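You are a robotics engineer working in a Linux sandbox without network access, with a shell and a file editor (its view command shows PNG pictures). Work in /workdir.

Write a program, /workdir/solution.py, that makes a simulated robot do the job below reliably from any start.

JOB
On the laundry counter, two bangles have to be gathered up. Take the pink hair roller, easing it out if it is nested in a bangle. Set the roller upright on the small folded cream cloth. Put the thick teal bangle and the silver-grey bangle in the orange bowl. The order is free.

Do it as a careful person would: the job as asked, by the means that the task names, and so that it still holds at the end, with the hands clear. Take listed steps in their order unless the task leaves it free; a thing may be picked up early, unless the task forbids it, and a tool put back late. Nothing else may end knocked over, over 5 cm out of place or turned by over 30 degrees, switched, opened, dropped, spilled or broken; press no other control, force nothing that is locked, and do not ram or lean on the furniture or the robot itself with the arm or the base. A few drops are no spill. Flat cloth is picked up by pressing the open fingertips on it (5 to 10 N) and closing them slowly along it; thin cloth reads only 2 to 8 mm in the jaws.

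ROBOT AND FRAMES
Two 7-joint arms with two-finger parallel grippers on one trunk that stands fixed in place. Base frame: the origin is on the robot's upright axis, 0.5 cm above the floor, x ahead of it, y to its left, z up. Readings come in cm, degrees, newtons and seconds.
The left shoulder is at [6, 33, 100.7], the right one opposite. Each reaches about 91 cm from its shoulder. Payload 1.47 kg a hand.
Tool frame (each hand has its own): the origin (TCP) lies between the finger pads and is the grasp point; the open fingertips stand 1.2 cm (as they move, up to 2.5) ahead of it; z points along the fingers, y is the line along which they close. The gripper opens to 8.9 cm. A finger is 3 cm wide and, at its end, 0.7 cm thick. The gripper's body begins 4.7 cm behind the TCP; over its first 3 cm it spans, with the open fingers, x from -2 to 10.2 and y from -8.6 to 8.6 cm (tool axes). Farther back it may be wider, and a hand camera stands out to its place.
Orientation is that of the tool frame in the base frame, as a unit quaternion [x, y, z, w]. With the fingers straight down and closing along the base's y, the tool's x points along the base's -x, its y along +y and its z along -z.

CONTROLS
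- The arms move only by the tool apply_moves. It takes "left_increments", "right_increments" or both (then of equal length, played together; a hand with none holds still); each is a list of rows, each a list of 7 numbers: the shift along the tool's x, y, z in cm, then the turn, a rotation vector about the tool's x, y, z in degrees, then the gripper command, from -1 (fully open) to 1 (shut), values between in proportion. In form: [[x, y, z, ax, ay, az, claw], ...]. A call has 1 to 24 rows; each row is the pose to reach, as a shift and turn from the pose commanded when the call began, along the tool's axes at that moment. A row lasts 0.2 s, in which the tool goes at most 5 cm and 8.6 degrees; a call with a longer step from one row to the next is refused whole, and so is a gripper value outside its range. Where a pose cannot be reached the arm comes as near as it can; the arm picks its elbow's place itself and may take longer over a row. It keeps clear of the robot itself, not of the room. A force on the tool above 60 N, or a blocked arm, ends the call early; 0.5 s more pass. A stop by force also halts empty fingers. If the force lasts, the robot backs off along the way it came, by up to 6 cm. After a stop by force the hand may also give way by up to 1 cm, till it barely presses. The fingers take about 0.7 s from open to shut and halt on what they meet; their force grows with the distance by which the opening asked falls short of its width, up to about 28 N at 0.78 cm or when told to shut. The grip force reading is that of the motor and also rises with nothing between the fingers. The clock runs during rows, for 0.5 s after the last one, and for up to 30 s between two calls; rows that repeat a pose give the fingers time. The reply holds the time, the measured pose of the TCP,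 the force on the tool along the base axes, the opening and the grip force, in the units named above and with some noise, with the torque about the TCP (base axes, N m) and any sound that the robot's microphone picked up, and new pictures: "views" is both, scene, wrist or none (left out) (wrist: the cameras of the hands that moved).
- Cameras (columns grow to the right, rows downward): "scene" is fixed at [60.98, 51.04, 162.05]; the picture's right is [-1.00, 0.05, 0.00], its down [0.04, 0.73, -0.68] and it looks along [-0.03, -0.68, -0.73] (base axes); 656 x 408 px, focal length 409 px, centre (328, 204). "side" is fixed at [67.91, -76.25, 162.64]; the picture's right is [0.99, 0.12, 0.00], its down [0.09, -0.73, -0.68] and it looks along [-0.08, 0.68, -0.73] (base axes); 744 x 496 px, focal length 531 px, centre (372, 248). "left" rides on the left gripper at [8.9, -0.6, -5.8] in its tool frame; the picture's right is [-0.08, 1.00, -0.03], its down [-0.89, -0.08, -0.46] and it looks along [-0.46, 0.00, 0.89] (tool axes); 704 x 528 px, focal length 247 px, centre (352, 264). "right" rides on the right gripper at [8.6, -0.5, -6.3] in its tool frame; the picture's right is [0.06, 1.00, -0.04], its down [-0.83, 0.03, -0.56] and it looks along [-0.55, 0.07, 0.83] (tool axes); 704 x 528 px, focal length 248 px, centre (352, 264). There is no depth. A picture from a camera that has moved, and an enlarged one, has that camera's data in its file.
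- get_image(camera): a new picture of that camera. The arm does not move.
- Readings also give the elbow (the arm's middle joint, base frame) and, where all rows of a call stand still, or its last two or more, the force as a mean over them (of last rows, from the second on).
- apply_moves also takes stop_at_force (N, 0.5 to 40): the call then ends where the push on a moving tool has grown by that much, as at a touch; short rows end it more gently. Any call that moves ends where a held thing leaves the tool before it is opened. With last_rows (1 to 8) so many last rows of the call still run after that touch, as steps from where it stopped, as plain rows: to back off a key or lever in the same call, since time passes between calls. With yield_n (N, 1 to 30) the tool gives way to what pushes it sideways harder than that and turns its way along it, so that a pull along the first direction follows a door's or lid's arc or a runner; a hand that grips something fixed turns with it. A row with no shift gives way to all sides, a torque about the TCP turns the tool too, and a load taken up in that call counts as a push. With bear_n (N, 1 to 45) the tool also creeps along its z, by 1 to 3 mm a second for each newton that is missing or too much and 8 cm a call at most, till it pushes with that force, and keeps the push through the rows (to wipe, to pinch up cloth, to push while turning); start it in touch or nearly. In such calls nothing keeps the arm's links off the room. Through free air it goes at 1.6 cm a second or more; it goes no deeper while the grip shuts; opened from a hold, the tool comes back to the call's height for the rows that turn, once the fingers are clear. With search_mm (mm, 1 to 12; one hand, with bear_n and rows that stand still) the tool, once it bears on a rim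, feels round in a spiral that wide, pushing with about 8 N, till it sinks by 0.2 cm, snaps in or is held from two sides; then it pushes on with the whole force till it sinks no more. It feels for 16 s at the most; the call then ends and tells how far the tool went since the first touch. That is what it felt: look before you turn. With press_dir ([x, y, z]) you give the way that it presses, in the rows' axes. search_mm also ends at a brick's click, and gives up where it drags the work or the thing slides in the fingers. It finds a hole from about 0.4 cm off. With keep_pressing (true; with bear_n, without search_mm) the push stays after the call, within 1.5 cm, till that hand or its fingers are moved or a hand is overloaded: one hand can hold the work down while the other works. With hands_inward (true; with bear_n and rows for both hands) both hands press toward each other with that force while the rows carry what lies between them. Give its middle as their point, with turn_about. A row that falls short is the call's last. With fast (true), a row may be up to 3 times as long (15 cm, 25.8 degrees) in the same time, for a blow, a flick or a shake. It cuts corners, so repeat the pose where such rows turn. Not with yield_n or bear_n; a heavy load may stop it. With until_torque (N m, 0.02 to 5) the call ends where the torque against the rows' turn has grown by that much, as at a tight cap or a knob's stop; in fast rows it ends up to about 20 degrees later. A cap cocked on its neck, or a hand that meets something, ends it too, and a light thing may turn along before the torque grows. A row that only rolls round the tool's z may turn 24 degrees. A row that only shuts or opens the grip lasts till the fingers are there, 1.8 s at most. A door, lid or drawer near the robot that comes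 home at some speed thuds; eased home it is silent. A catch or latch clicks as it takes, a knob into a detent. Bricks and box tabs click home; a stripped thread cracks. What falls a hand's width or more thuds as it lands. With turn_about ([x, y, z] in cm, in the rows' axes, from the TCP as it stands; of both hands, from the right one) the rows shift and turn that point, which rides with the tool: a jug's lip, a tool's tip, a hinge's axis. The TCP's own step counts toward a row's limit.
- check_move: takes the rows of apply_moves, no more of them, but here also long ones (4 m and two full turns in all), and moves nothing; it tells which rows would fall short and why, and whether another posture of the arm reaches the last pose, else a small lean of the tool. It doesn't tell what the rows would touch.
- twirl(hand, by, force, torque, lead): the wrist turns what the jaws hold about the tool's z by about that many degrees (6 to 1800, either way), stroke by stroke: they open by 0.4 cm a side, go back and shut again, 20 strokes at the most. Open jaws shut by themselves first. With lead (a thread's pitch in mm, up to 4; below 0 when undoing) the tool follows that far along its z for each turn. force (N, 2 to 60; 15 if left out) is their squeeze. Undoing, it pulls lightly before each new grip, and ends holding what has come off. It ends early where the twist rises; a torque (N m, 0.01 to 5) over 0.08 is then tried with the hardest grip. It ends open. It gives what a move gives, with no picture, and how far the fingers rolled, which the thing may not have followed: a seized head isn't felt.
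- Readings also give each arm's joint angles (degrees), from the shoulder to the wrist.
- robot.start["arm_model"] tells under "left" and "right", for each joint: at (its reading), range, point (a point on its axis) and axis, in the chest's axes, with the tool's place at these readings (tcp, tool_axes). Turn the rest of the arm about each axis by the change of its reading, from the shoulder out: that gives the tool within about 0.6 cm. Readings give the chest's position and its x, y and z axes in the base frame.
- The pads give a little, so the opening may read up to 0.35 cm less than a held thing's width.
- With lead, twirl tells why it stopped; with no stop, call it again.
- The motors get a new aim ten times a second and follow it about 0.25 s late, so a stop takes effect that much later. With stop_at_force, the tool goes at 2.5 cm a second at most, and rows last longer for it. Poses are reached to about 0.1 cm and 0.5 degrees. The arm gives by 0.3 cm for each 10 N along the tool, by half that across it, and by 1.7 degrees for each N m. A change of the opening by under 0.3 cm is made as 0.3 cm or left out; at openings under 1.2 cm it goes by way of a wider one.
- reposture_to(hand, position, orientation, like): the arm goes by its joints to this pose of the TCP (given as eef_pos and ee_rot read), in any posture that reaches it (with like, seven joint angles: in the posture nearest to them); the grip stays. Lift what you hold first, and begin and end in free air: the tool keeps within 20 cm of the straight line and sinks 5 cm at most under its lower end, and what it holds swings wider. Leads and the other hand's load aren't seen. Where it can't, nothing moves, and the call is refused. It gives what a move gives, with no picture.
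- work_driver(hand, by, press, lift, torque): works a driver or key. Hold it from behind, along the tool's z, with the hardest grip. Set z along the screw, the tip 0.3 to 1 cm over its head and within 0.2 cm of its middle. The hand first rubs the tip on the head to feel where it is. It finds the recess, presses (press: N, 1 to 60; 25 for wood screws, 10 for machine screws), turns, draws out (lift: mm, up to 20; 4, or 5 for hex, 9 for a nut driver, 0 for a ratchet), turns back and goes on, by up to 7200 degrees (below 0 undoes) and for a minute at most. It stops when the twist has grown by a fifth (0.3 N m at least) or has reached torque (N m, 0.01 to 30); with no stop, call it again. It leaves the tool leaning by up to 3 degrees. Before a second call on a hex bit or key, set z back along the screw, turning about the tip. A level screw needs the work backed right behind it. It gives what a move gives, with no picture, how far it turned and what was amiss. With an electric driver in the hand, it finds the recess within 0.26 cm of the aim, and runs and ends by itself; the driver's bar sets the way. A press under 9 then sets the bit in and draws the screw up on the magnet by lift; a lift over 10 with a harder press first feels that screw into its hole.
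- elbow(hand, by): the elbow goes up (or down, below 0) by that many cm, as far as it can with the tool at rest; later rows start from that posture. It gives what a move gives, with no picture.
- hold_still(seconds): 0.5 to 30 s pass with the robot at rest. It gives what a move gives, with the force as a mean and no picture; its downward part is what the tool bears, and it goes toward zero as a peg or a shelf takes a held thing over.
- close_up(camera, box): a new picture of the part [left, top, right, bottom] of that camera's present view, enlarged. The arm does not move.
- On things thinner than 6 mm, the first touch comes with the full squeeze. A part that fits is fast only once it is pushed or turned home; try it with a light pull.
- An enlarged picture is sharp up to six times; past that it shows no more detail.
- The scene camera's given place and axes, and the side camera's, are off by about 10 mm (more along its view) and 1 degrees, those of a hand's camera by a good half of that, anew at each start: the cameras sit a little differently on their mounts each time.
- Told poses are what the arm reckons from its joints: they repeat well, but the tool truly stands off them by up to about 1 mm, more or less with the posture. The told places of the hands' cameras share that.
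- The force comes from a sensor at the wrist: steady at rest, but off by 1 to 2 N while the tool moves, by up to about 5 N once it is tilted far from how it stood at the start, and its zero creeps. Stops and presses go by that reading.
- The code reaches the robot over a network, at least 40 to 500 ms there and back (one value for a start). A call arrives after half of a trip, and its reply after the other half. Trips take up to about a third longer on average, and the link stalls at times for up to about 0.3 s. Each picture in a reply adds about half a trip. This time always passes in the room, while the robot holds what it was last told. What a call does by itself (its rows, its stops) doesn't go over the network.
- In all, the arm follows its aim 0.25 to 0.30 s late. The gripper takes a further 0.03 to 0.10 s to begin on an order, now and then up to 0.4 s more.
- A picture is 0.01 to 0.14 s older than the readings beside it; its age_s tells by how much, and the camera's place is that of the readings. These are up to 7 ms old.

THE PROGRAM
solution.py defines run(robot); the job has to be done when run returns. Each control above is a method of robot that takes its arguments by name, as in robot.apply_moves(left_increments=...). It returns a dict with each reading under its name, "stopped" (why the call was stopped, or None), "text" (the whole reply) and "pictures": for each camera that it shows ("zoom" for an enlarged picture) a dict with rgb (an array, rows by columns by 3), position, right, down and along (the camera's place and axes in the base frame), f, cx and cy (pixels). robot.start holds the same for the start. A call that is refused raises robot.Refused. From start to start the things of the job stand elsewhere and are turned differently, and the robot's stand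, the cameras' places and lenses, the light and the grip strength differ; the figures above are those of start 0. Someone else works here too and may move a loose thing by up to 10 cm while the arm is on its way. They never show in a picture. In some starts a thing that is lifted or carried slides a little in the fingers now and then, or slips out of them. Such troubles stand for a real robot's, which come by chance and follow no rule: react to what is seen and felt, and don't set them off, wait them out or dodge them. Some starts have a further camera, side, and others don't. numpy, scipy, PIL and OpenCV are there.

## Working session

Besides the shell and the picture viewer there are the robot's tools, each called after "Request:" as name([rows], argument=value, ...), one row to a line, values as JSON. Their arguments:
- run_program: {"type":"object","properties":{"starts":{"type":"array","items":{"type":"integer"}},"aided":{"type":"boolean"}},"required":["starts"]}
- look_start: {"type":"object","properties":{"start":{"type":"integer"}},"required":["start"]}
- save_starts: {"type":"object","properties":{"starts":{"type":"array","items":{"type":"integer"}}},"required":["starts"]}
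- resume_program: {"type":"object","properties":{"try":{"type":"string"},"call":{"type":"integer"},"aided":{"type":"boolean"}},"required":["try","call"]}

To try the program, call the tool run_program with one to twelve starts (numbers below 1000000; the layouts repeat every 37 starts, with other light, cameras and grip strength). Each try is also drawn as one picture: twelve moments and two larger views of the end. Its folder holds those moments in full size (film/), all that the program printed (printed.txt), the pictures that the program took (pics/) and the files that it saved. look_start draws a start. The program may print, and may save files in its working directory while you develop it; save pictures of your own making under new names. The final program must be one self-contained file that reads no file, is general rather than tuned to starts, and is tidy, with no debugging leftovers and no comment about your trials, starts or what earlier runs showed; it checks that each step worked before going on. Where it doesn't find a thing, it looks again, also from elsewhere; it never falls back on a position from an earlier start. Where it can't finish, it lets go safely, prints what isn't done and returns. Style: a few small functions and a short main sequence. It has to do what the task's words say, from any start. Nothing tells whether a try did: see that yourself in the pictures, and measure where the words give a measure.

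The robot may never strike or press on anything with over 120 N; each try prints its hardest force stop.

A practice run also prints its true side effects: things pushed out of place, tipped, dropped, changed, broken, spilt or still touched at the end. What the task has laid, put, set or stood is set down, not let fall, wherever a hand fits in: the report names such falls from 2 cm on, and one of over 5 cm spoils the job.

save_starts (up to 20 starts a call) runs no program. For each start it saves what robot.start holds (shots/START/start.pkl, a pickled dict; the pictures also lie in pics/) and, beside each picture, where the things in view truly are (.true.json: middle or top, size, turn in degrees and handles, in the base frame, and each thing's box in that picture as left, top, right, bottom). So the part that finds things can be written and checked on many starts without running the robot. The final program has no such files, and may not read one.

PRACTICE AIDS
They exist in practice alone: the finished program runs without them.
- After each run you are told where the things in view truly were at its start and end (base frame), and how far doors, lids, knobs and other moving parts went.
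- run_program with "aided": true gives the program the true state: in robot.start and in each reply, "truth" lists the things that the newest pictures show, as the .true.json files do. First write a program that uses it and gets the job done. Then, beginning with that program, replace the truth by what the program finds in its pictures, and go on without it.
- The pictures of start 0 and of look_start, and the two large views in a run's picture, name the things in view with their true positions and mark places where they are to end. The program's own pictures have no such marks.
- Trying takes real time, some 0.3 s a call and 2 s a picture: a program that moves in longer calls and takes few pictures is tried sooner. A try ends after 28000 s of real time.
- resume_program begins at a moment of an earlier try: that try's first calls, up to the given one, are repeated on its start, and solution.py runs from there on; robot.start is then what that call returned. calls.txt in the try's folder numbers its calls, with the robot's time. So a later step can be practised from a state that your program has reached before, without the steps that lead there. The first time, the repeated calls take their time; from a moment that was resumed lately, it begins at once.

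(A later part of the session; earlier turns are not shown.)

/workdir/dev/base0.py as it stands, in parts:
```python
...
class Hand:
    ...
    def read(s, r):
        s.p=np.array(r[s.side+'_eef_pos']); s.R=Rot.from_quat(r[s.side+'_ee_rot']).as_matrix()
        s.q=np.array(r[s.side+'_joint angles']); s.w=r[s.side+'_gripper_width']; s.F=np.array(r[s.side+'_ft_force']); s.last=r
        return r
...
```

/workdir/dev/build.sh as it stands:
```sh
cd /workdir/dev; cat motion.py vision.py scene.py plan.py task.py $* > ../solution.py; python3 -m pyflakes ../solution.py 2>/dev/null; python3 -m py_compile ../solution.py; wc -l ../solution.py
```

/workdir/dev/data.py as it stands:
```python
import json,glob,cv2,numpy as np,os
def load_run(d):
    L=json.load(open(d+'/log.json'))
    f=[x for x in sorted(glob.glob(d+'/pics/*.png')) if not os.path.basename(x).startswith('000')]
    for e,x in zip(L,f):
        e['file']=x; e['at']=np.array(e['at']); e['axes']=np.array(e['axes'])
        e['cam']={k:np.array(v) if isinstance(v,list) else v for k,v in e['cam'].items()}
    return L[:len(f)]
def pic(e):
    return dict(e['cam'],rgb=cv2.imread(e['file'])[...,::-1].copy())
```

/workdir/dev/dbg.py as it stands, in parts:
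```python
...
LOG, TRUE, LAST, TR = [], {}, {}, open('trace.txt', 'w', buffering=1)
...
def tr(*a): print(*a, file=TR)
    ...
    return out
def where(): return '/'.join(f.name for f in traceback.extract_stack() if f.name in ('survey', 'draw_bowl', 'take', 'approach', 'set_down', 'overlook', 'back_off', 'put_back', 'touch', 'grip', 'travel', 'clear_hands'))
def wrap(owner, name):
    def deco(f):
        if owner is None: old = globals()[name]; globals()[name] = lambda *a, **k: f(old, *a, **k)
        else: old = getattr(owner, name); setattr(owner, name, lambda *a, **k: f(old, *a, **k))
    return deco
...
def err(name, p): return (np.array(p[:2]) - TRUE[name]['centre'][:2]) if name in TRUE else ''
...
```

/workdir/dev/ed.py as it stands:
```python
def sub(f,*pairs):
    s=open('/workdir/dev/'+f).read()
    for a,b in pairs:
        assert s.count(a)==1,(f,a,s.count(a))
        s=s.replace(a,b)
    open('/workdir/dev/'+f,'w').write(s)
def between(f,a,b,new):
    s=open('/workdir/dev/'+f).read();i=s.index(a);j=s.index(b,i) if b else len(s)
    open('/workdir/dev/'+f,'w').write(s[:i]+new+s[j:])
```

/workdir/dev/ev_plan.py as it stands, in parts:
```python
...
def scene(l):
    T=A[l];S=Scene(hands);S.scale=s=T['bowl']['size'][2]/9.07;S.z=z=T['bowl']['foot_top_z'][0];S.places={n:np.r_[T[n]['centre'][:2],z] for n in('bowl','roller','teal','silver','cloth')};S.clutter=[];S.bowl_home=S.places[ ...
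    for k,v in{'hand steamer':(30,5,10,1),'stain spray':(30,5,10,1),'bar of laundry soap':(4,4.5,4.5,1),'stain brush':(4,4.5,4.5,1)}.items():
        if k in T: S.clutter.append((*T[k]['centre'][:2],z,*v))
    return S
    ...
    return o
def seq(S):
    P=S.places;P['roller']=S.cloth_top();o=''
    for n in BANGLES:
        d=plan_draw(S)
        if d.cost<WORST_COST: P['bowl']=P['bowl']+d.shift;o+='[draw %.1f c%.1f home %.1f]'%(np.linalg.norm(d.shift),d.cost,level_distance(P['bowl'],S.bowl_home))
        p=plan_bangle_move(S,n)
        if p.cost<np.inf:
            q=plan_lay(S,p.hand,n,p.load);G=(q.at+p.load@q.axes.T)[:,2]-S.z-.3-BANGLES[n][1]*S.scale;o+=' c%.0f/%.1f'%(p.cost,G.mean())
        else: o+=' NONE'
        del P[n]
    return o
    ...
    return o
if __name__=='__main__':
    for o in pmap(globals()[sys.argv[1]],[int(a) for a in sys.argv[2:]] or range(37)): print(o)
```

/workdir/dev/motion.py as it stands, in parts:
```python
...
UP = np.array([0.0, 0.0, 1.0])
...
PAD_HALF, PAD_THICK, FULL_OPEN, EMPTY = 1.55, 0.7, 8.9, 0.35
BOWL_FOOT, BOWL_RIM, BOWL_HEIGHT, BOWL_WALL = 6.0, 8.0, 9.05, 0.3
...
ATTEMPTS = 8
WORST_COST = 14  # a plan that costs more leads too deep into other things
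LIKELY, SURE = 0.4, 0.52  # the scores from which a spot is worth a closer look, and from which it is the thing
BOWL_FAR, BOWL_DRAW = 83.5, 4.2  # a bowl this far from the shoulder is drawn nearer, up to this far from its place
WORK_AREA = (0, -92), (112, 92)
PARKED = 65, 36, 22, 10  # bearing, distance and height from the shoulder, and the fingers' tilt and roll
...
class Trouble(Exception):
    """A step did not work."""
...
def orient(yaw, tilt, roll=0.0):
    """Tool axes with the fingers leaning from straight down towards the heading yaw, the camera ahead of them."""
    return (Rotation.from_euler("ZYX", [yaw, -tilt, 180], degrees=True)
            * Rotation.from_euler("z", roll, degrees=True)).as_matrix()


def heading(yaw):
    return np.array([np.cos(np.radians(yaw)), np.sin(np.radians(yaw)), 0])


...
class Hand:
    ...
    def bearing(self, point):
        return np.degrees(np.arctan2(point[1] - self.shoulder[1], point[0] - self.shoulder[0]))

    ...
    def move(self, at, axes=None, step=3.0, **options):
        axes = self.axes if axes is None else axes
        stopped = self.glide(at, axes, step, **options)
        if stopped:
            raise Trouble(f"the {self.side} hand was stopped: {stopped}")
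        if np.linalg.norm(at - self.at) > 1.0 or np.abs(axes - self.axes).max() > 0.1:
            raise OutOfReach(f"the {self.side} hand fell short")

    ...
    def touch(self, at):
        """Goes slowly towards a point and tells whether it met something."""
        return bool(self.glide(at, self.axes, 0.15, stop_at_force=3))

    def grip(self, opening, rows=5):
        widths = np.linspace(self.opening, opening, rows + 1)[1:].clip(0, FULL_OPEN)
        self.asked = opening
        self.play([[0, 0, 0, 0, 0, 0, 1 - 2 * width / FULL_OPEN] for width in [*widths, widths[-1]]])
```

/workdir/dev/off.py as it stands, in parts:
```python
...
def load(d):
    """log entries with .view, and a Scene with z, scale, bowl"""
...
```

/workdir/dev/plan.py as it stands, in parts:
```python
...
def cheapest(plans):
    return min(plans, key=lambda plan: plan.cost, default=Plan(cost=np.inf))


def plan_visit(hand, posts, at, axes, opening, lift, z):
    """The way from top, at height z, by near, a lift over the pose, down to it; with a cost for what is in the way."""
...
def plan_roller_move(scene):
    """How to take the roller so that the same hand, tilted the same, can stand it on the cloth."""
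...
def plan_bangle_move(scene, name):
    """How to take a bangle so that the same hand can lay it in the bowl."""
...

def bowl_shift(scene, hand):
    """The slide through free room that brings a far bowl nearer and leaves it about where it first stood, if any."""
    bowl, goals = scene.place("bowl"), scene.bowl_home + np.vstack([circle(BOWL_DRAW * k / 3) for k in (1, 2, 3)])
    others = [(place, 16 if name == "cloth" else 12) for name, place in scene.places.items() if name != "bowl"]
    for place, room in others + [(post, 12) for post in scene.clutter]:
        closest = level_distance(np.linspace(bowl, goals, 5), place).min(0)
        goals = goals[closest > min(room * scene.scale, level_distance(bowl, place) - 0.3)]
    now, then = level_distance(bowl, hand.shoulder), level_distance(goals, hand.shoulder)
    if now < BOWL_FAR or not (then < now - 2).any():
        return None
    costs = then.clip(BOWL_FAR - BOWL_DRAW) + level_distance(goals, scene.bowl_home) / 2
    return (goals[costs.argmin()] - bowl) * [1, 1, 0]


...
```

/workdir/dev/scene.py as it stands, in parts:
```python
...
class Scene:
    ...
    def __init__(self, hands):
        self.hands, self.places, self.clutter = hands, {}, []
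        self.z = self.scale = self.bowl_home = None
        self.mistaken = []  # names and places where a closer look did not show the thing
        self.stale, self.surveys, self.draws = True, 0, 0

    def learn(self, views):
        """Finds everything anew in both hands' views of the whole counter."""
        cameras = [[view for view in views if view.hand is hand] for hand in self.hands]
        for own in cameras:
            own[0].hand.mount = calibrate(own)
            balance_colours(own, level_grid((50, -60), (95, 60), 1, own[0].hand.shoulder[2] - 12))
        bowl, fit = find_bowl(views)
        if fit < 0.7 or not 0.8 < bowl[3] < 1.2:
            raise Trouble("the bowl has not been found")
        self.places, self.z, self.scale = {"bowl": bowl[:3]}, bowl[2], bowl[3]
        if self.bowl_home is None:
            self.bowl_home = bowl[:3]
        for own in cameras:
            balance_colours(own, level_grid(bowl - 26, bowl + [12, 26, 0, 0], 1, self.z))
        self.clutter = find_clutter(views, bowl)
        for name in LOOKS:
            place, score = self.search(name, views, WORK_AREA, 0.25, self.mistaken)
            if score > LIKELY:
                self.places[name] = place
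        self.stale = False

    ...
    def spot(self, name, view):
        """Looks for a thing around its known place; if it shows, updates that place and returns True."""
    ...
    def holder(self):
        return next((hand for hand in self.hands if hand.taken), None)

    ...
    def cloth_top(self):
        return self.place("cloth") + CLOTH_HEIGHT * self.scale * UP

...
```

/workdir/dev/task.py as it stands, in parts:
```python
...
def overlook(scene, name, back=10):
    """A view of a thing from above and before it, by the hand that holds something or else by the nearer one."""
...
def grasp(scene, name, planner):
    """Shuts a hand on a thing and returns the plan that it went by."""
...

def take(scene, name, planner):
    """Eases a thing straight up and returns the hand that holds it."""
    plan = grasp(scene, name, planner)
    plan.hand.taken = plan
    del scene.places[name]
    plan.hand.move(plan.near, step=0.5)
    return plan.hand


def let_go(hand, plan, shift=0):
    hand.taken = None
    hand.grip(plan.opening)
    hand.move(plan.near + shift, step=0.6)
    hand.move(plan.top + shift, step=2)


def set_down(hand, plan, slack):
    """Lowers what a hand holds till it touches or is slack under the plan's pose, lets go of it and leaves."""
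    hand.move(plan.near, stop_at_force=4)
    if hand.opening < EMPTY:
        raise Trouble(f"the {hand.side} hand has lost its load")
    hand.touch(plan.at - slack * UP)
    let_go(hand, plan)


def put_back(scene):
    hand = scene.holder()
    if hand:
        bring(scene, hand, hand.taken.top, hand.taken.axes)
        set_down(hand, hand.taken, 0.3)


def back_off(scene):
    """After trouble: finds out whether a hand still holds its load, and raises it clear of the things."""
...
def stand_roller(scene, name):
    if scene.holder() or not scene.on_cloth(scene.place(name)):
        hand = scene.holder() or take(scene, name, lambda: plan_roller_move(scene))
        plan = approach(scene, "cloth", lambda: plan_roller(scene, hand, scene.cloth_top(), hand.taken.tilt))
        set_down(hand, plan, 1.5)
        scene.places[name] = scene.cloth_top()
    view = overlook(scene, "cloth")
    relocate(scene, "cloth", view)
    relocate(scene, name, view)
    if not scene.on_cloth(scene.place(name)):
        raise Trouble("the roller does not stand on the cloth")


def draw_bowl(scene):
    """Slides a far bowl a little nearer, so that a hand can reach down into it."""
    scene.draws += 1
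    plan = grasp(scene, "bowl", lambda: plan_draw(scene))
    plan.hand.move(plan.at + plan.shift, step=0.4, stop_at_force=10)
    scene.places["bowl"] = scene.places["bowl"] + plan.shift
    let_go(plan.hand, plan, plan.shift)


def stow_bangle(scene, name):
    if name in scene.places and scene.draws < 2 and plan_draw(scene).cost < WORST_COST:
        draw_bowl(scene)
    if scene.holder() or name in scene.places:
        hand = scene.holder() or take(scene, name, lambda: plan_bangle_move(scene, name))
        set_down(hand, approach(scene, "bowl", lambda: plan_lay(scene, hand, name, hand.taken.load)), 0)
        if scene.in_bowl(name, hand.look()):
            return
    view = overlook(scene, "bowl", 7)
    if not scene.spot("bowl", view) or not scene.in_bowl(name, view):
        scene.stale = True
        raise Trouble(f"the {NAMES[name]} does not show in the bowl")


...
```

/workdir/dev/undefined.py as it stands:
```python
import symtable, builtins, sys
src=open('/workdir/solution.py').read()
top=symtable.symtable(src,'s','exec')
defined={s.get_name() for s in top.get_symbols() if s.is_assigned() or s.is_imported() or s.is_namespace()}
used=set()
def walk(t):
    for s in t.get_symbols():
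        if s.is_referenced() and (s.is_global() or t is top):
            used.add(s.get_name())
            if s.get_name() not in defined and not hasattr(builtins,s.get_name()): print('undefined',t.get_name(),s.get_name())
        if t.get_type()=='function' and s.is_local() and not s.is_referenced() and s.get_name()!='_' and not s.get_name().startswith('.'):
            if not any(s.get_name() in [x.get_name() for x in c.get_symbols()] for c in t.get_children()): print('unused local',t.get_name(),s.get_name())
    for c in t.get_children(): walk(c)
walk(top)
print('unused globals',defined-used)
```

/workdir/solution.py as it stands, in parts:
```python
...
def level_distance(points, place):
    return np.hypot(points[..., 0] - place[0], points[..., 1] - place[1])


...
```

View /workdir/runs/018_start3753/film.png

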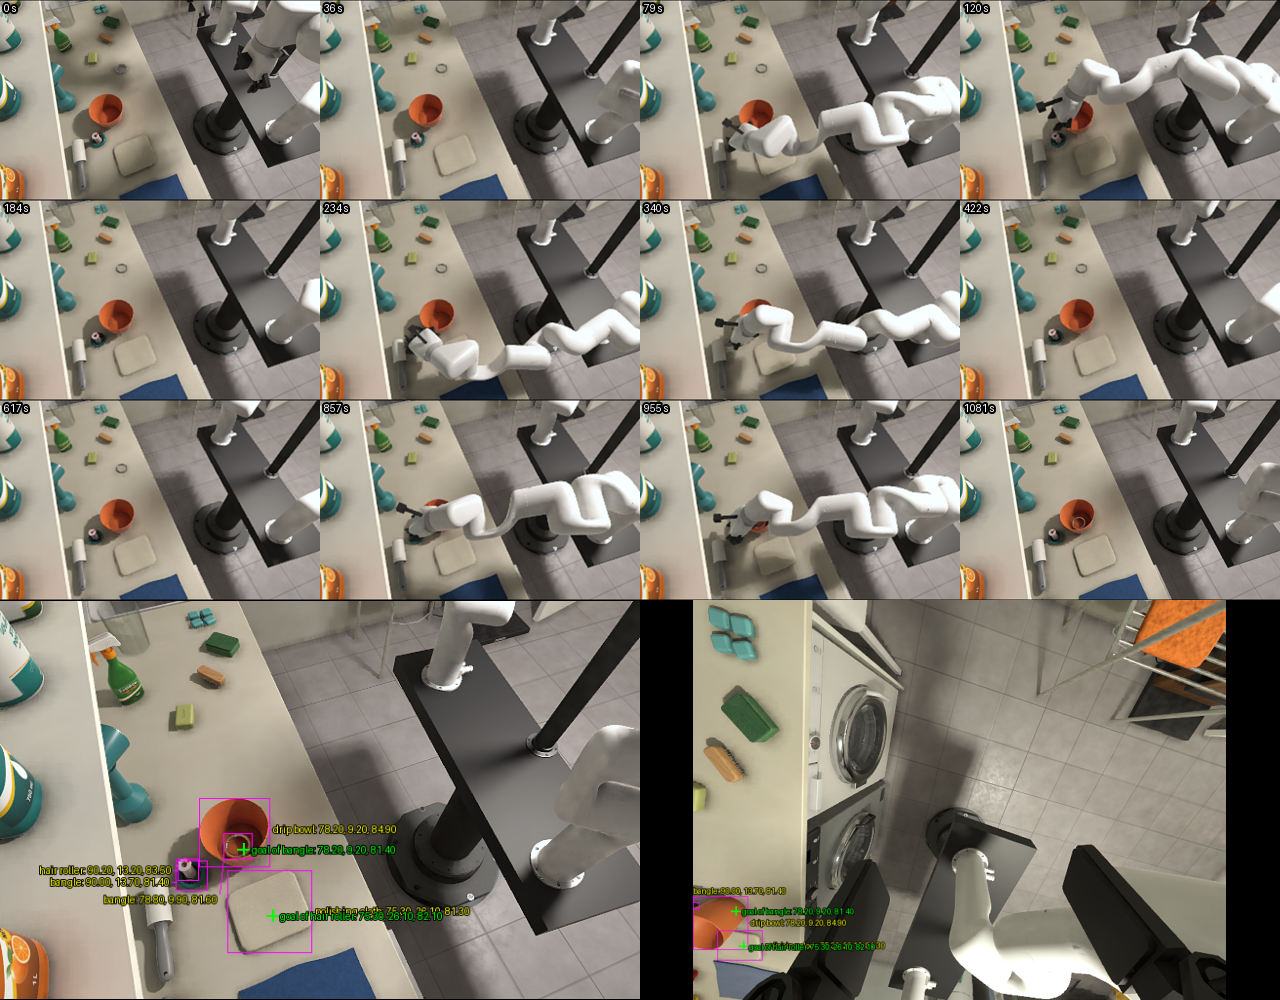

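```bash
cd /workdir/dev && python3 - <<'E'
from ed import *
between('plan.py','def bowl_shift(',None,'''def free_to_slide(scene, goal):
    """Whether the bowl can slide to a goal without closing in on another thing."""
    way = np.linspace(scene.place("bowl"), goal, 5)
    others = [(place, 16 if name == "cloth" else 11) for name, place in scene.places.items() if name != "bowl"]
    return all(level_distance(way, place).min() > min(room * scene.scale, level_distance(way[0], place) - 0.3)
               for place, room in others + [(post, 12) for post in scene.clutter])


def plan_slide(scene, goal):
    """How to hold the bowl by a side of its rim, with the pads along its wall, and slide it to a goal."""
    if not free_to_slide(scene, goal):
        return Plan(cost=np.inf)
    bowl, posts, plans = scene.place("bowl"), scene.posts(without="bowl"), []
    flare = np.arctan2(BOWL_RIM - BOWL_FOOT, BOWL_HEIGHT)
    for hand, tilt, turn, side in itertools.product(scene.hands, range(35, 66, 5), range(-40, 41, 10), (1, -1)):
        yaw = hand.bearing(bowl) + turn
        axes = Rotation.from_rotvec(-side * flare * heading(yaw)).as_matrix() @ orient(yaw, tilt)
        hold = (scene.rim + 0.5 - scene.z) * UP + (BOWL_RIM * scene.scale - 0.1) * heading(yaw + side * 93)
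        plan, end = (plan_visit(hand, posts, place + hold, axes, 3.4, 3.5, scene.rim + 9) for place in (bowl, goal))
        plan.cost, plan.end, plan.width = plan.cost + end.cost + abs(tilt - 45) / 40, end, 2 * BOWL_WALL
        plans.append(plan)
    return cheapest(plans)


def better_bowl_place(scene, planner):
    """A place close to the bowl's first one at which a costly plan becomes clearly cheaper, if there is any."""
    bowl, cost, options = scene.place("bowl"), planner().cost, []
    if cost < EASY_COST:
        return None
    for offset in [0 * UP] + [BOWL_LEEWAY * heading(yaw) for yaw in range(0, 360, 45)]:
        goal = np.r_[scene.bowl_home, scene.z] + offset
        if plan_slide(scene, goal).cost < 2 * EASY_COST:
            scene.places["bowl"] = goal
            options.append(Plan(cost=planner().cost + 0.3 * offset.any(), goal=goal))
            scene.places["bowl"] = bowl
    return cheapest(options).goal if cheapest(options).cost < cost - 0.6 else None
''')
between('task.py','def draw_bowl(','    if scene.holder() or name in scene.places:','''def stow_bangle(scene, name):
''')
between('task.py','def take(','def set_down(','''def let_go(hand, plan):
    hand.taken = None
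    hand.grip(plan.opening)
    hand.move(plan.near, step=0.6)
    hand.move(plan.top, step=2)


def make_room(scene, planner):
    """Slides the bowl a little if it is in a hand's way or too far to reach down into."""
    goal = better_bowl_place(scene, planner) if scene.slides < 3 else None
    if goal is not None:
        scene.slides += 1
        plan = grasp(scene, "bowl", lambda: plan_slide(scene, goal))
        plan.hand.move(plan.end.at, step=0.4, stop_at_force=10)
        scene.places["bowl"] = goal
        let_go(plan.hand, plan.end)


def take(scene, name, planner):
    """Eases a thing straight up and returns the hand that holds it."""
    make_room(scene, planner)
    plan = grasp(scene, name, planner)
    plan.hand.taken = plan
    del scene.places[name]
    plan.hand.move(plan.near, step=0.5)
    return plan.hand


''')
sub('task.py',('''    hand.touch(plan.at - slack * UP)
''','''    if hand.touch(plan.at - slack * UP) and hand.at[2] > plan.at[2] - slack + 2.5:
        hand.tried.append(plan)
        raise Trouble(f"the {hand.side} hand met something too high up to let go")
'''))
sub('scene.py',('self.draws','self.slides'),('self.bowl_home = bowl[:3]','self.bowl_home = bowl[:2]'))
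between('motion.py','BOWL_FAR, BOWL_DRAW','WORK_AREA =','BOWL_LEEWAY = 4.1  # how far from its first place the bowl may be left\n')
between('motion.py','WORST_COST = 14','LIKELY, SURE','EASY_COST, WORST_COST = 2.5, 10  # the costs from which a plan is cramped, and from which it is not tried\n')
E
sh build.sh; python3 undefined.py | grep -v "unused local"; awk 'length>120' ../solution.py; head -5 task.py
cd /workdir/runs; for f in 01[3-8]*/trace.txt; do awk -v f=$f '/plan bowl|plan cloth/{n=$2; split($0,a,"[][]"); k=split(a[2],b," "); z=b[k]} /set_down\/touch/{split($0,a,"[][]"); k=split(a[2],b," "); printf "%s:%.1f%s ", substr(n,1,1), b[k]-z, ($0~/stopped/?"*":"")}' $f; done | tr ' ' '\n' | sort | uniq -c | awk '{printf "%s x%s  ", $2, $1}'; echo; grep -h "plan " 01[3-8]*/trace.txt | awk '{print $2, int($5*2)/2}' | sort | uniq -c | awk '{printf "%s %s x%s, ", $2,$3, $1}'
```

```text
969 ../solution.py
unused globals {'run'}


# ---------------------------------------------------------------- getting about

def route(scene, hand, at, axes, limit, z):
b:-0.0 x13  b:-0.0* x1  b:-0.1 x3  b:0.0 x12  b:0.1 x20  b:0.1* x4  b:0.2 x11  b:0.2* x5  b:0.3 x1  b:0.3* x9  b:0.4* x3  b:0.5* x2  b:0.6* x3  b:0.7* x4  b:0.8* x1  b:0.9* x4  b:1.0* x4  b:1.1* x1  b:1.2* x4  b:1.3* x2  b:1.6* x2  b:1.7* x1  b:2.0* x1  b:2.2* x1  c:-0.0* x8  c:-0.1* x2  c:0.0* x22  c:0.1* x16  c:0.2* x2  c:0.4* x2  c:0.5* x2  c:0.6* x1  
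bowl 0 x17, bowl 0.5 x21, bowl 1 x62, bowl 1.5 x10, bowl 2 x13, bowl 2.5 x3, bowl 3.5 x1, bowl 6.5 x1, cloth 0 x55, roller 0 x48, roller 0.5 x5, roller 1 x4, roller 5 x2, roller 5.5 x1, roller 6 x2, roller 6.5 x2, roller 7 x4, roller 9 x4, silver 0.5 x16, silver 1 x26, silver 1.5 x7, silver 2 x5, silver 2.5 x1, silver 4 x1, teal 0.5 x4, teal 1 x38, teal 1.5 x3, teal 11 x1, teal 12 x1, teal 2 x10, teal 6.5 x1, 
```

```bash
cd /workdir/dev && python3 - <<'E'
from ed import *
between('task.py','def set_down(','def put_back(','''def set_down(hand, plan, under=0.0, over=np.inf):
    """Lowers what a hand holds till it touches, at most so far under or over the plan's pose, lets go and leaves."""
    hand.move(plan.near, stop_at_force=4)
    if hand.opening < EMPTY:
        raise Trouble(f"the {hand.side} hand has lost its load")
    if hand.touch(plan.at - under * UP) and hand.at[2] > plan.at[2] + over:
        hand.tried.append(plan)
        raise Trouble(f"the {hand.side} hand met something too high up to let go")
    let_go(hand, plan)


''')
sub('task.py',('set_down(hand, hand.taken, 0.3)','set_down(hand, hand.taken, under=0.3)'),('set_down(hand, plan, 1.5)','set_down(hand, plan, under=1.5, over=1.5)'),('hand.taken.load)), 0)','hand.taken.load)))'))
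s=open('ev_plan.py').read()
s=s.replace("S.bowl_home=S.places['bowl']","S.bowl_home=S.places['bowl'][:2]")
i=s.index('def seq(');j=s.index('if __name__')
s=s[:i]+'''def seq(S,names=('roller','teal','silver')):
    P=S.places;o=''
    for n in ('roller','teal','silver'):
        f=(lambda:plan_roller_move(S)) if n=='roller' else (lambda:plan_bangle_move(S,n))
        if n in names:
            c=f().cost;o+=' %s%.1f'%(n[0],c)
            if c>EASY_COST:
                t=time.time();g=better_bowl_place(S,f)
                if g is None: o+='[stay]'
                else: L=level_distance(g,P['bowl']);P['bowl']=g;o+='[slide %.0f home %.0f -> %.1f %.0fs]'%(L,level_distance(g,S.bowl_home),f().cost,time.time()-t)
        if n=='roller': P[n]=S.cloth_top()
        else: del P[n]
    return o
def plain(l): return str(l)+seq(scene(l))
def upset(l):
    rng=np.random.default_rng(l+100);o=str(l)
    for n,names in (('bowl','roller teal silver'),)*3+(('cloth','roller'),('silver','silver'),('teal','roller teal')):
        for _ in range(200):
            S=scene(l);P=S.places;p=P[n]+rng.uniform(5,10)*heading(rng.uniform(0,360));r=dict(bowl=7.5,cloth=8,silver=4,teal=4)
            if all(level_distance(p,P[m])>(r[m]+r[n])*S.scale+.5 for m in r if m!=n) and all(level_distance(p,c)>r[n]+5 for c in S.clutter):break
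        P[n]=p
        if n=='teal': P['roller']=p
        q=seq(S,names)
        if '[' in q: o+=' || '+n+'@%.0f'%min(level_distance(p,h.shoulder) for h in hands)+q
    print(o,flush=True);return ''
'''+s[j:]
open('ev_plan.py','w').write(s)
E
sh build.sh; python3 undefined.py | grep -v "unused local"; time python3 ev_plan.py plain 6 12 16 22 23 28 29 34; sh build.sh dbg.py
```

```text
969 ../solution.py
unused globals {'run'}
6 r0.1 t4.6[slide 4 home 4 -> 1.5 22s] s1.5
12 r0.2 t1.9 s1.9
16 r1.2 t1.2 s1.1
22 r0.3 t5.6[slide 4 home 4 -> 2.2 21s] s2.2
23 r0.1 t4.3[slide 4 home 4 -> 1.4 32s] s1.3
28 r0.1 t2.0 s1.9
29 r0.1 t1.6 s1.4
34 r0.1 t5.2[slide 4 home 4 -> 2.0 17s] s2.1
1039 ../solution.py
real	1m11.160s
user	2m9.204s
sys	0m7.412s
```

```bash
cd /workdir/dev && cat > slide.py <<'E'


# ---- dev-only: practises sliding the bowl in several directions after the job, ending at its first place
@wrap(None, 'clear_hands')
def _(old, robot, scene):
    yaw = np.random.default_rng(int(scene.z * 1e4)).uniform(0, 360); home = np.r_[scene.bowl_home, scene.z]
    goals = [home] if level_distance(scene.places['bowl'], home) > 4.6 else [home + 4.1 * heading(yaw), home - 4.1 * heading(yaw), home + 4.1 * heading(yaw + 90)]
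    for goal in goals:
        globals()['better_bowl_place'] = lambda *a: goal
        scene.slides = 0
        if plan_slide(scene, goal).cost > 5: tr('  SLIDE skipped'); continue
        try:
            was = scene.places['bowl']; make_room(scene, None); scene.spot('bowl', overlook(scene, 'bowl'))
            tr('  SLIDE by', goal - was, 'goal err', err('bowl', goal), TRUE['bowl'].get('yaw', TRUE['bowl'].get('turn')), TRUE['bowl']['tilt'])
        except Trouble: back_off(scene)
    old(robot, scene)
E
sed -i "s/'draw_bowl'/'make_room'/" dbg.py; sh build.sh dbg.py slide.py
```

```text
1055 ../solution.py
```

Request:
run_program(starts=[3753,2014,3701,1999,3743,3708], aided=true)

```text
start 3753: the program ran to its end; ended at 322 s after 126 calls; force stops 0; side effects: none; picture: runs/019_start3753/film.png
truly, at the start (base frame, cm): hair roller middle [89.1, 15.1, 83.5], turned -151.0 degrees; polishing cloth middle [75.3, 26.1, 81.3], turned 96.0 degrees; bangle middle [89.1, 15.1, 81.4], turned -151.0 degrees; drip bowl middle [82.4, 5.0, 84.9], turned 107.0 degrees; bangle middle [71.4, -21.2, 81.2], turned 171.0 degrees
truly, at the end (base frame, cm): hair roller middle [74.9, 26.0, 84.6], turned -110.0 degrees; polishing cloth middle [75.3, 26.1, 81.3], turned 96.0 degrees; bangle middle [78.6, 5.1, 81.8], turned -159.0 degrees; drip bowl middle [78.5, 6.0, 84.9], turned 109.0 degrees; bangle middle [79.5, 7.5, 82.5], turned -157.0 degrees
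truly, parts that move: laundry chest duster drawer slides from 0 (shut) to 365 (open) mm: 64.6 at the start, 64.6 to 64.6 on the way, 64.6 at the end; stain spray trigger turns from 0 (shut) to 20 (open) degrees: -0 at the start, -0 to -0 on the way, -0 at the end
The hair roller is upright on the cloth.
The teal bangle is in the bowl.
The silver bangle is in the bowl.

start 2014: the program ran to its end; ended at 426 s after 182 calls; force stops 0; side effects: none; picture: runs/019_start2014/film.png
truly, at the start (base frame, cm): hair roller middle [89.1, 15.1, 83.5], turned -151.0 degrees; polishing cloth middle [75.3, 26.1, 81.3], turned 96.0 degrees; bangle middle [89.1, 15.1, 81.4], turned -151.0 degrees; drip bowl middle [82.4, 5.0, 84.9], turned 107.0 degrees; bangle middle [71.4, -21.2, 81.2], turned 171.0 degrees
truly, at the end (base frame, cm): hair roller middle [75.1, 25.9, 84.6], turned -144.0 degrees; polishing cloth middle [75.3, 26.1, 81.3], turned 96.0 degrees; bangle middle [86.5, 3.6, 81.8], turned 161.0 degrees; drip bowl middle [86.7, 4.5, 84.9], turned 108.0 degrees; bangle middle [86.4, 6.4, 82.4], turned -156.0 degrees
truly, parts that move: hand steamer steam switch slides from 0 (shut) to 13 (open) mm: 0 at the start, 0 to 0 on the way, 0 at the end; tumble dryer water tank slides from 0 (shut) to 185 (open) mm: 0 at the start, 0 to 0 on the way, 0 at the end; tumble dryer program dial turns from 0 (shut) to 315 (open) degrees: -0 at the start, -0 to -0 on the way, -0 at the end; laundry chest duster drawer slides from 0 (shut) to 365 (open) mm: 64.6 at the start, 64.6 to 64.6 on the way, 64.6 at the end; stain spray trigger turns from 0 (shut) to 20 (open) degrees: -0 at the start, -0 to -0 on the way, -0 at the end
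Trouble: the cloth is not where it was seen
The hair roller is upright on the cloth.
The teal bangle is in the bowl.
The silver bangle is in the bowl.

start 3701: the program ran to its end; ended at 269 s after 113 calls; force stops 0; side effects: none; picture: runs/019_start3701/film.png
truly, at the start (base frame, cm): hair roller middle [64.5, -13.1, 98.7], turned 14.0 degrees; polishing cloth middle [82.2, 19.1, 96.2], turned -84.0 degrees; bangle middle [65.2, -12.9, 96.4], turned 22.0 degrees; drip bowl middle [81.5, -22.5, 100.4], turned -67.0 degrees; bangle middle [64.7, -39.1, 96.0], turned 43.0 degrees
truly, at the end (base frame, cm): hair roller middle [82.1, 19.0, 100.0], turned 41.0 degrees; polishing cloth middle [82.2, 19.1, 96.2], turned -84.0 degrees; bangle middle [79.8, -18.5, 96.7], turned 31.0 degrees; drip bowl middle [79.0, -19.5, 100.4], turned -68.0 degrees; bangle middle [79.9, -18.6, 98.0], turned 85.0 degrees
truly, parts that move: tumble dryer water tank slides from 0 (shut) to 216 (open) mm: 0 at the start, 0 to 0 on the way, 0 at the end; tumble dryer program dial turns from 0 (shut) to 315 (open) degrees: -0 at the start, -0 to -0 on the way, -0 at the end; stain spray trigger turns from 0 (shut) to 20 (open) degrees: -0 at the start, -0 to -0 on the way, -0 at the end
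The hair roller is upright on the cloth.
The teal bangle is in the bowl.
The silver bangle is in the bowl.

start 1999: the program ran to its end; ended at 266 s after 96 calls; force stops 0; side effects: none; picture: runs/019_start1999/film.png
truly, at the start (base frame, cm): hair roller middle [64.5, -13.1, 98.7], turned 14.0 degrees; polishing cloth middle [82.2, 19.1, 96.2], turned -84.0 degrees; bangle middle [65.2, -12.9, 96.4], turned 22.0 degrees; drip bowl middle [81.5, -22.5, 100.4], turned -67.0 degrees; bangle middle [64.7, -39.1, 96.0], turned 43.0 degrees
truly, at the end (base frame, cm): hair roller middle [82.0, 19.0, 100.0], turned 41.0 degrees; polishing cloth middle [82.2, 19.1, 96.2], turned -84.0 degrees; bangle middle [80.6, -24.6, 96.7], turned 36.0 degrees; drip bowl middle [79.8, -26.1, 100.4], turned -68.0 degrees; bangle middle [80.7, -25.2, 98.0], turned 86.0 degrees
truly, parts that move: tumble dryer water tank slides from 0 (shut) to 216 (open) mm: 0 at the start, 0 to 0 on the way, 0 at the end; tumble dryer program dial turns from 0 (shut) to 315 (open) degrees: -0 at the start, -0 to -0 on the way, -0 at the end; hand steamer steam switch slides from 0 (shut) to 15 (open) mm: 0 at the start, 0 to 0 on the way, 0 at the end; stain spray trigger turns from 0 (shut) to 20 (open) degrees: -0 at the start, -0 to -0 on the way, -0 at the end
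The hair roller is upright on the cloth.
The teal bangle is in the bowl.
The silver bangle is in the bowl.

start 3743: the program ran to its end; ended at 319 s after 133 calls; force stops 0; side effects: none; picture: runs/019_start3743/film.png
truly, at the start (base frame, cm): hair roller middle [68.7, -12.6, 85.0], turned -92.0 degrees; polishing cloth middle [65.4, 10.0, 82.7], turned -20.0 degrees; bangle middle [68.7, -12.6, 82.8], turned -92.0 degrees; drip bowl middle [91.1, -14.3, 86.4], turned 13.0 degrees; bangle middle [62.6, -35.0, 82.7], turned -13.0 degrees
truly, at the end (base frame, cm): hair roller middle [65.3, 10.1, 86.1], turned -77.0 degrees; polishing cloth middle [65.4, 10.0, 82.7], turned -20.0 degrees; bangle middle [97.2, -14.1, 83.2], turned -53.0 degrees; drip bowl middle [95.4, -14.9, 86.4], turned 24.0 degrees; bangle middle [93.4, -16.0, 83.8], turned 7.0 degrees
truly, parts that move: hand steamer steam switch slides from 0 (shut) to 13 (open) mm: 0 at the start, 0 to 0 on the way, 0 at the end; stain spray trigger turns from 0 (shut) to 20 (open) degrees: -0 at the start, -0 to -0 on the way, -0 at the end
The hair roller is upright on the cloth.
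The teal bangle is in the bowl.
The silver bangle is in the bowl.

start 3708: the program ran to its end; ended at 270 s after 124 calls; force stops 0; side effects: none; picture: runs/019_start3708/film.png
truly, at the start (base frame, cm): hair roller middle [65.2, -19.5, 86.9], turned -65.0 degrees; polishing cloth middle [67.7, 27.7, 84.7], turned 129.0 degrees; bangle middle [65.2, -19.5, 84.7], turned -65.0 degrees; drip bowl middle [85.0, -25.6, 88.4], turned 101.0 degrees; bangle middle [80.3, -9.4, 84.6], turned 93.0 degrees
truly, at the end (base frame, cm): hair roller middle [67.6, 27.8, 88.1], turned -29.0 degrees; polishing cloth middle [67.7, 27.7, 84.7], turned 129.0 degrees; bangle middle [81.9, -25.9, 85.1], turned -38.0 degrees; drip bowl middle [81.8, -27.2, 88.4], turned 105.0 degrees; bangle middle [81.5, -26.1, 86.3], turned 99.0 degrees
The hair roller is upright on the cloth.
The teal bangle is in the bowl.
The silver bangle is in the bowl.
```

```bash
cd /workdir/runs; for d in 019*; do echo == $d; grep -h "SLIDE\|moved bowl\|moved cloth\|TROUBLE\|  plan" $d/trace.txt | sed 's/ in tool.*//' | cut -c1-110; done; grep "search cloth" 019_start2014/trace.txt | cut -c1-120
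```

```text
== 019_start1999
  plan roller left cost 0.2 tilt 30 turn -0 roll -0 [ 64.2  -12.93 101.32]
  plan cloth left cost 0.1 tilt 30 turn -0 roll -0 [ 81.65  19.05 102.62]
  plan teal right cost 1.1 tilt 40 turn 3 roll -0 [ 65.46 -16.07  98.22]
  plan bowl right cost 1.1 tilt 29 turn 1 roll -24 [ 83.76 -23.14  99.82]
  plan silver right cost 1.0 tilt 40 turn 3 roll -0 [ 63.77 -42.27  98.25]
  plan bowl right cost 1.0 tilt 32 turn 1 roll -24 [ 84.22 -23.07  99.92]
  plan bowl right cost 0.0 tilt 46 turn 9 roll 17 [ 80.81 -30.91 105.61]
  SLIDE by [-1.9  -3.63  0.  ] goal err [-0.14  0.03] -68.0 0
  SLIDE skipped
  SLIDE skipped
== 019_start2014
  plan roller left cost 1.2 tilt 50 turn -35 roll -0 [88.89 15.68 85.61]
  TROUBLE the cloth is not where it was seen
  plan bowl left cost 0.0 tilt 46 turn 7 roll 17 [78.56 -0.89 89.42]
  plan roller left cost 0.5 tilt 35 turn -0 roll -0 [88.36 16.02 85.58]
  plan cloth left cost -0.0 tilt 35 turn -0 roll -0 [74.79 26.19 86.7 ]
  plan teal left cost 1.1 tilt 40 turn 4 roll -0 [88.76 18.12 83.37]
  plan bowl left cost 1.0 tilt 29 turn -1 roll 24 [80.86  2.53 84.88]
  plan silver right cost 0.9 tilt 40 turn 2 roll -0 [ 71.28 -23.93  83.39]
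  plan bowl right cost 0.9 tilt 29 turn 1 roll -24 [80.8   1.33 84.82]
  plan bowl right cost 0.0 tilt 46 turn 7 roll 17 [80.89 -5.31 89.42]
  SLIDE by [ 2.35 -0.71  0.  ] goal err [-0.33  0.17] 106.0 0
  plan bowl left cost 0.0 tilt 46 turn -7 roll -17 [83.47  8.17 89.42]
  SLIDE by [1.13 8.47 0.  ] goal err [-0.11 -0.08] 106.0 0
  plan bowl left cost 0.1 tilt 46 turn 3 roll -17 [82.69 16.68 89.42]
      moved bowl [83.4  9.2 84.9] -> [83.6  9.6 85. ] tilt 1
  SLIDE by [ 3.07 -4.75  0.  ] goal err [-0.14 -0.16] 108.0 0
== 019_start3701
  plan roller left cost 0.2 tilt 30 turn -0 roll -0 [ 64.24 -12.91 101.43]
  plan cloth left cost 0.2 tilt 30 turn -0 roll -0 [ 81.83  19.05 102.72]
  plan teal right cost 1.1 tilt 40 turn 3 roll -0 [ 65.54 -16.06  98.32]
  plan bowl right cost 1.1 tilt 29 turn 1 roll -24 [ 83.81 -23.14  99.88]
  plan silver right cost 1.0 tilt 40 turn 3 roll -0 [ 63.9  -42.18  98.35]
  plan bowl right cost 1.0 tilt 32 turn 1 roll -24 [ 84.26 -23.06 100.03]
  SLIDE skipped
  plan bowl right cost 0.0 tilt 46 turn 9 roll 17 [ 80.84 -30.91 105.72]
      moved bowl [ 81.5 -22.4 100.4] -> [ 81.8 -22.6 100.5] tilt 1
  SLIDE by [-2.82 -2.98  0.  ] goal err [-0.11  0.09] -69.0 0
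  plan bowl right cost 0.0 tilt 46 turn -9 roll -17 [ 76.23 -17.37 105.72]
      moved bowl [ 78.9 -25.5 100.4] -> [ 79.1 -25.3 100.5] tilt 1
  SLIDE by [-0.15  5.91  0.  ] goal err [-0.14 -0.11] -68.0 0
== 019_start3708
  plan roller left cost 0.1 tilt 30 turn -0 roll -0 [ 65.04 -19.15  89.09]
  plan cloth left cost 0.0 tilt 30 turn -0 roll -0 [67.2  27.84 90.24]
  plan teal right cost 1.0 tilt 40 turn 3 roll -0 [ 65.44 -22.32  86.69]
  plan bowl right cost 1.0 tilt 29 turn 1 roll -24 [ 86.16 -26.61  88.42]
  plan silver right cost 1.0 tilt 40 turn 2 roll -0 [ 80.87 -12.15  86.71]
  plan bowl right cost 1.0 tilt 29 turn 1 roll -24 [ 85.71 -26.65  88.42]
  plan bowl right cost 0.0 tilt 46 turn -8 roll -17 [ 82.79 -18.59  93.02]
      moved bowl [ 85.  -25.6  88.4] -> [ 85.3 -25.3  88.5] tilt 1
  SLIDE by [-1.71  3.8   0.  ] goal err [-0.29 -0.3 ] 104.0 0
  plan bowl right cost 0.0 tilt 46 turn 8 roll 17 [ 83.15 -29.15  93.02]
  SLIDE by [ 3.3  -7.63  0.  ] goal err [-0.08  0.09] 102.0 0
  plan bowl right cost 0.0 tilt 46 turn -8 roll -17 [ 85.27 -22.07  93.02]
      moved bowl [ 87.2 -29.3  88.4] -> [ 87.3 -29.   88.5] tilt 1
  SLIDE by [-5.73  2.03  0.  ] goal err [-0.19 -0.21] 105.0 0
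== 019_start3743
  plan roller left cost 0.1 tilt 30 turn 0 roll -0 [ 68.51 -12.34  87.19]
  plan cloth left cost -0.0 tilt 30 turn -0 roll -0 [65.12 10.23 88.32]
  plan bowl right cost 0.2 tilt 46 turn 3 roll -17 [86.93 -8.36 91.06]
      moved bowl [ 91.1 -14.3  86.4] -> [ 91.5 -14.   86.5] tilt 1
  plan teal right cost 1.5 tilt 40 turn 2 roll -0 [ 69.06 -15.34  84.91]
  plan bowl right cost 2.2 tilt 38 turn 1 roll -36 [ 89.24 -14.51  87.8 ]
  plan silver right cost 1.5 tilt 40 turn 3 roll -0 [ 62.1  -37.63  84.93]
  plan bowl right cost 2.2 tilt 38 turn -19 roll -24 [ 88.46 -15.68  87.43]
  plan bowl right cost 0.1 tilt 46 turn 3 roll -17 [83.28 -7.86 91.06]
      moved bowl [ 87.6 -13.8  86.4] -> [ 87.8 -13.5  86.5] tilt 0
  SLIDE by [ 3.02 -4.41  0.  ] goal err [-0.07 -0.35] 20.0 0
  plan bowl right cost 0.3 tilt 46 turn 14 roll -17 [ 85.6  -12.52  91.06]
      moved bowl [ 90.6 -17.9  86.4] -> [ 90.7 -17.5  86.5] tilt 1
  SLIDE by [1.61 7.63 0.  ] goal err [-0.2  -0.34] 23.0 0
  plan bowl right cost 0.7 tilt 51 turn 5 roll -16 [88.01 -4.03 91.06]
  SLIDE by [ 2.83 -5.28  0.  ] goal err [ 0.02 -0.23] 24.0 0
== 019_start3753
  plan roller left cost 1.2 tilt 50 turn -35 roll -0 [88.78 15.37 85.67]
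  plan cloth left cost 0.0 tilt 50 turn -0 roll -0 [74.54 26.05 86.78]
  plan teal left cost 1.2 tilt 40 turn -14 roll -0 [89.77 17.77 83.5 ]
  plan bowl left cost 0.9 tilt 32 turn -1 roll 24 [83.92  6.07 85.16]
  plan silver left cost 1.1 tilt 40 turn -4 roll -0 [ 69.26 -22.82  83.52]
  plan bowl left cost 0.9 tilt 29 turn 1 roll -24 [83.09  3.75 84.88]
  plan bowl left cost 0.0 tilt 46 turn -7 roll -17 [83.4  12.33 89.49]
  SLIDE by [0.86 4.01 0.  ] goal err [-0.21 -0.14] 109.0 0
  plan bowl left cost 0.0 tilt 46 turn 7 roll 17 [79.97  2.89 89.49]
  SLIDE by [-1.84 -8.2   0.  ] goal err [0.02 0.11] 108.0 0
  plan bowl right cost 0.0 tilt 46 turn -7 roll -17 [77.36  6.74 89.49]
  SLIDE by [-3.31  4.91  0.  ] goal err [-0.02 -0.18] 109.0 0
  search cloth 12 survey [75.05 26.12 80.55] score 0.73 err [-0.25  0.02]
  search cloth 1 approach [92.8  40.83 80.55] score 0.53 err [17.5  14.73]
  search cloth 1 approach [91.38 26.85 80.55] score 0.46 err [16.08  0.75]
  search cloth 1 approach [75.19 26.15 80.55] score 0.52 err [-0.11  0.05]
  search cloth 12 survey [75.13 26.16 80.5 ] score 0.74 err [-0.17  0.06]
  search cloth 1 approach [75.38 26.27 80.5 ] score 0.62 err [0.08 0.17]
  search cloth 1  [75.2  26.25 80.5 ] score 0.76 err [-0.1   0.15]
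  search cloth 1  [75.18 25.9  80.5 ] score 0.75 err [-0.12 -0.2 ]
```

```bash
cd /workdir/dev; cat off.py show.py; python3 - <<'E'
import json,glob
d='/workdir/runs/019_start2014'
L=json.load(open(d+'/log.json'));P=sorted(glob.glob(d+'/pics/*.png'))
print(len(L),len(P),P[:3])
for i,e in enumerate(L):
    if 'cloth' in e['uses']: print(i,e['tag'],e['at'])
E
grep -h "search cloth 1 approach" /workdir/runs/01[3-9]*/trace.txt | sed 's/.*score //' | cut -c1-4 | sort | tr '\n' ' '
```

```text
"""offline helpers"""
import glob,pickle,os,sys,time
from data import *
exec(''.join(open('/workdir/dev/%s.py'%n).read() for n in ('motion','vision','scene','plan')))
from multiprocessing import Pool
np.set_printoptions(precision=2,suppress=True,linewidth=200,legacy='1.25')
cv2.setNumThreads(1)
def runs(pat='*'): return [d for d in sorted(glob.glob('/workdir/runs/'+pat)) if os.path.exists(d+'/log.json') and d>'/workdir/runs/006']
def pmap(f,a):
    with Pool(2) as P: return P.map(f,a,1)
def load(d):
    """log entries with .view, and a Scene with z, scale, bowl"""
    L=load_run(d);H={s:Plan(mount=np.zeros(6),tint=np.zeros(2),side=s,loads=lambda:[],shoulder=np.array([6,33*k,100.7])) for s,k in (('left',1),('right',-1))}
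    def view(e):
        h=H[e['side']];h.at,h.axes,h.opening=e['at'],e['axes'],e['opening'];h.loads=lambda:[np.array(x) for x in e.get('loads',[])];return View(h,pic(e))
    f=d+'/cache.pkl'
    if not os.path.exists(f):
        n=12 if L[11]['tag']=='survey' else 10;vs=[view(e) for e in L[:n]]
        for own in (vs[:n//2],vs[n//2:]):
            own[0].hand.mount=calibrate(own);balance_colours(own,level_grid((50,-60),(95,60),1,88.7))
        b,_=find_bowl(vs)
        for own in (vs[:n//2],vs[n//2:]): balance_colours(own,level_grid(b-26,b+[12,26,0,0],1,b[2]))
        pickle.dump(({s:(h.mount,h.tint) for s,h in H.items()},b),open(f,'wb'))
    c,b=pickle.load(open(f,'rb'))
    for s in H: H[s].mount,H[s].tint=c[s]
    S=Scene(list(H.values()));S.z,S.scale=b[2:];S.places['bowl']=b[:3]
    return L,view,S
import sys;from data import *
ims=[]
for a in sys.argv[1:]:
    d,idx=a.split(':');L=load_run(sorted(glob.glob('/workdir/runs/*start'+d))[-1])
    for i in idx.split(','):
        im=cv2.resize(cv2.imread(L[int(i)]['file']),(470,352),interpolation=cv2.INTER_AREA);cv2.putText(im,d+':'+i,(4,16),0,.6,(0,255,255));ims.append(im)
ims+=[ims[0]*0]*(-len(ims)%3)
cv2.imwrite('/workdir/dev/m1.jpg',np.vstack([np.hstack(ims[i:i+3]) for i in range(0,len(ims),3)]))
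53 57 ['/workdir/runs/019_start2014/pics/000_left.png', '/workdir/runs/019_start2014/pics/000_right.png', '/workdir/runs/019_start2014/pics/000_scene.png']
11 survey [49.25, -7.98, 122.67]
14 approach [74.54, 26.16, 89.5]
15 approach [92.38, 40.8, 89.58]
16 approach/overlook [75.88, 39.14, 99.82]
28 survey [52.3, -14.3, 122.78]
33 approach [74.7, 26.23, 89.49]
34 overlook [65.39, 27.26, 99.93]
43 overlook [67.58, 19.79, 99.95]
0.42 0.46 0.49 0.49 0.49 0.50 0.52 0.52 0.52 0.53 0.57 0.58 0.59 0.60 0.60 0.61 0.62 0.62 0.62 0.63 0.63 0.63 0.63 0.64 0.65 0.65 0.65 0.65 0.65 0.65 0.66 0.66 0.66 0.66 0.66 0.67 0.67 0.68 0.68 0.69 0.69 0.69 0.70 0.71 0.71 0.71 0.72 0.72 0.72 0.73 0.73 0.73 0.73 0.74 0.74 0.74 0.74 0.74 0.74 0.75 0.75 0.75 0.76 0.76 0.76 0.77 0.77 0.78 0.79 0.80 
```

```bash
cd /workdir/dev; python3 show.py 2014:14,15,16,33,34; grep "search cloth 1 approach" /workdir/runs/01[3-9]*/trace.txt | awk '{for(i=1;i<=NF;i++) if($i=="score" && $(i+1)<0.58) print}' | cut -c15-150
```

```text
013_start2034/trace.txt:  search cloth 1 approach [59.1  33.35 85.1 ] score 0.42 err [-4.6  13.15] 
014_start3701/trace.txt:  search cloth 1 approach [83.25 20.37 95.46] score 0.52 err [1.05 1.27] 
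015_start3716/trace.txt:  search cloth 1 approach [93.02 40.29 80.64] score 0.49 err [17.72 14.19] 
016_start3733/trace.txt:  search cloth 1 approach [65.87 19.   91.3 ] score 0.57 err [ 0.07 -0.  ] 
017_start3736/trace.txt:  search cloth 1 approach [63.79 20.42 85.14] score 0.49 err [0.09 0.22]
017_start3740/trace.txt:  search cloth 1 approach [18.88 63.5  93.59] score 0.49 err [-0.02 -0.1 ]
019_start2014/trace.txt:  search cloth 1 approach [92.8  40.83 80.55] score 0.53 err [17.5  14.73]
019_start2014/trace.txt:  search cloth 1 approach [91.38 26.85 80.55] score 0.46 err [16.08  0.75]
019_start2014/trace.txt:  search cloth 1 approach [75.19 26.15 80.55] score 0.52 err [-0.11  0.05]
019_start3701/trace.txt:  search cloth 1 approach [83.24 20.39 95.46] score 0.52 err [1.04 1.29]
019_start3753/trace.txt:  search cloth 1 approach [92.84 40.2  80.63] score 0.50 err [17.54 14.1 ]
```

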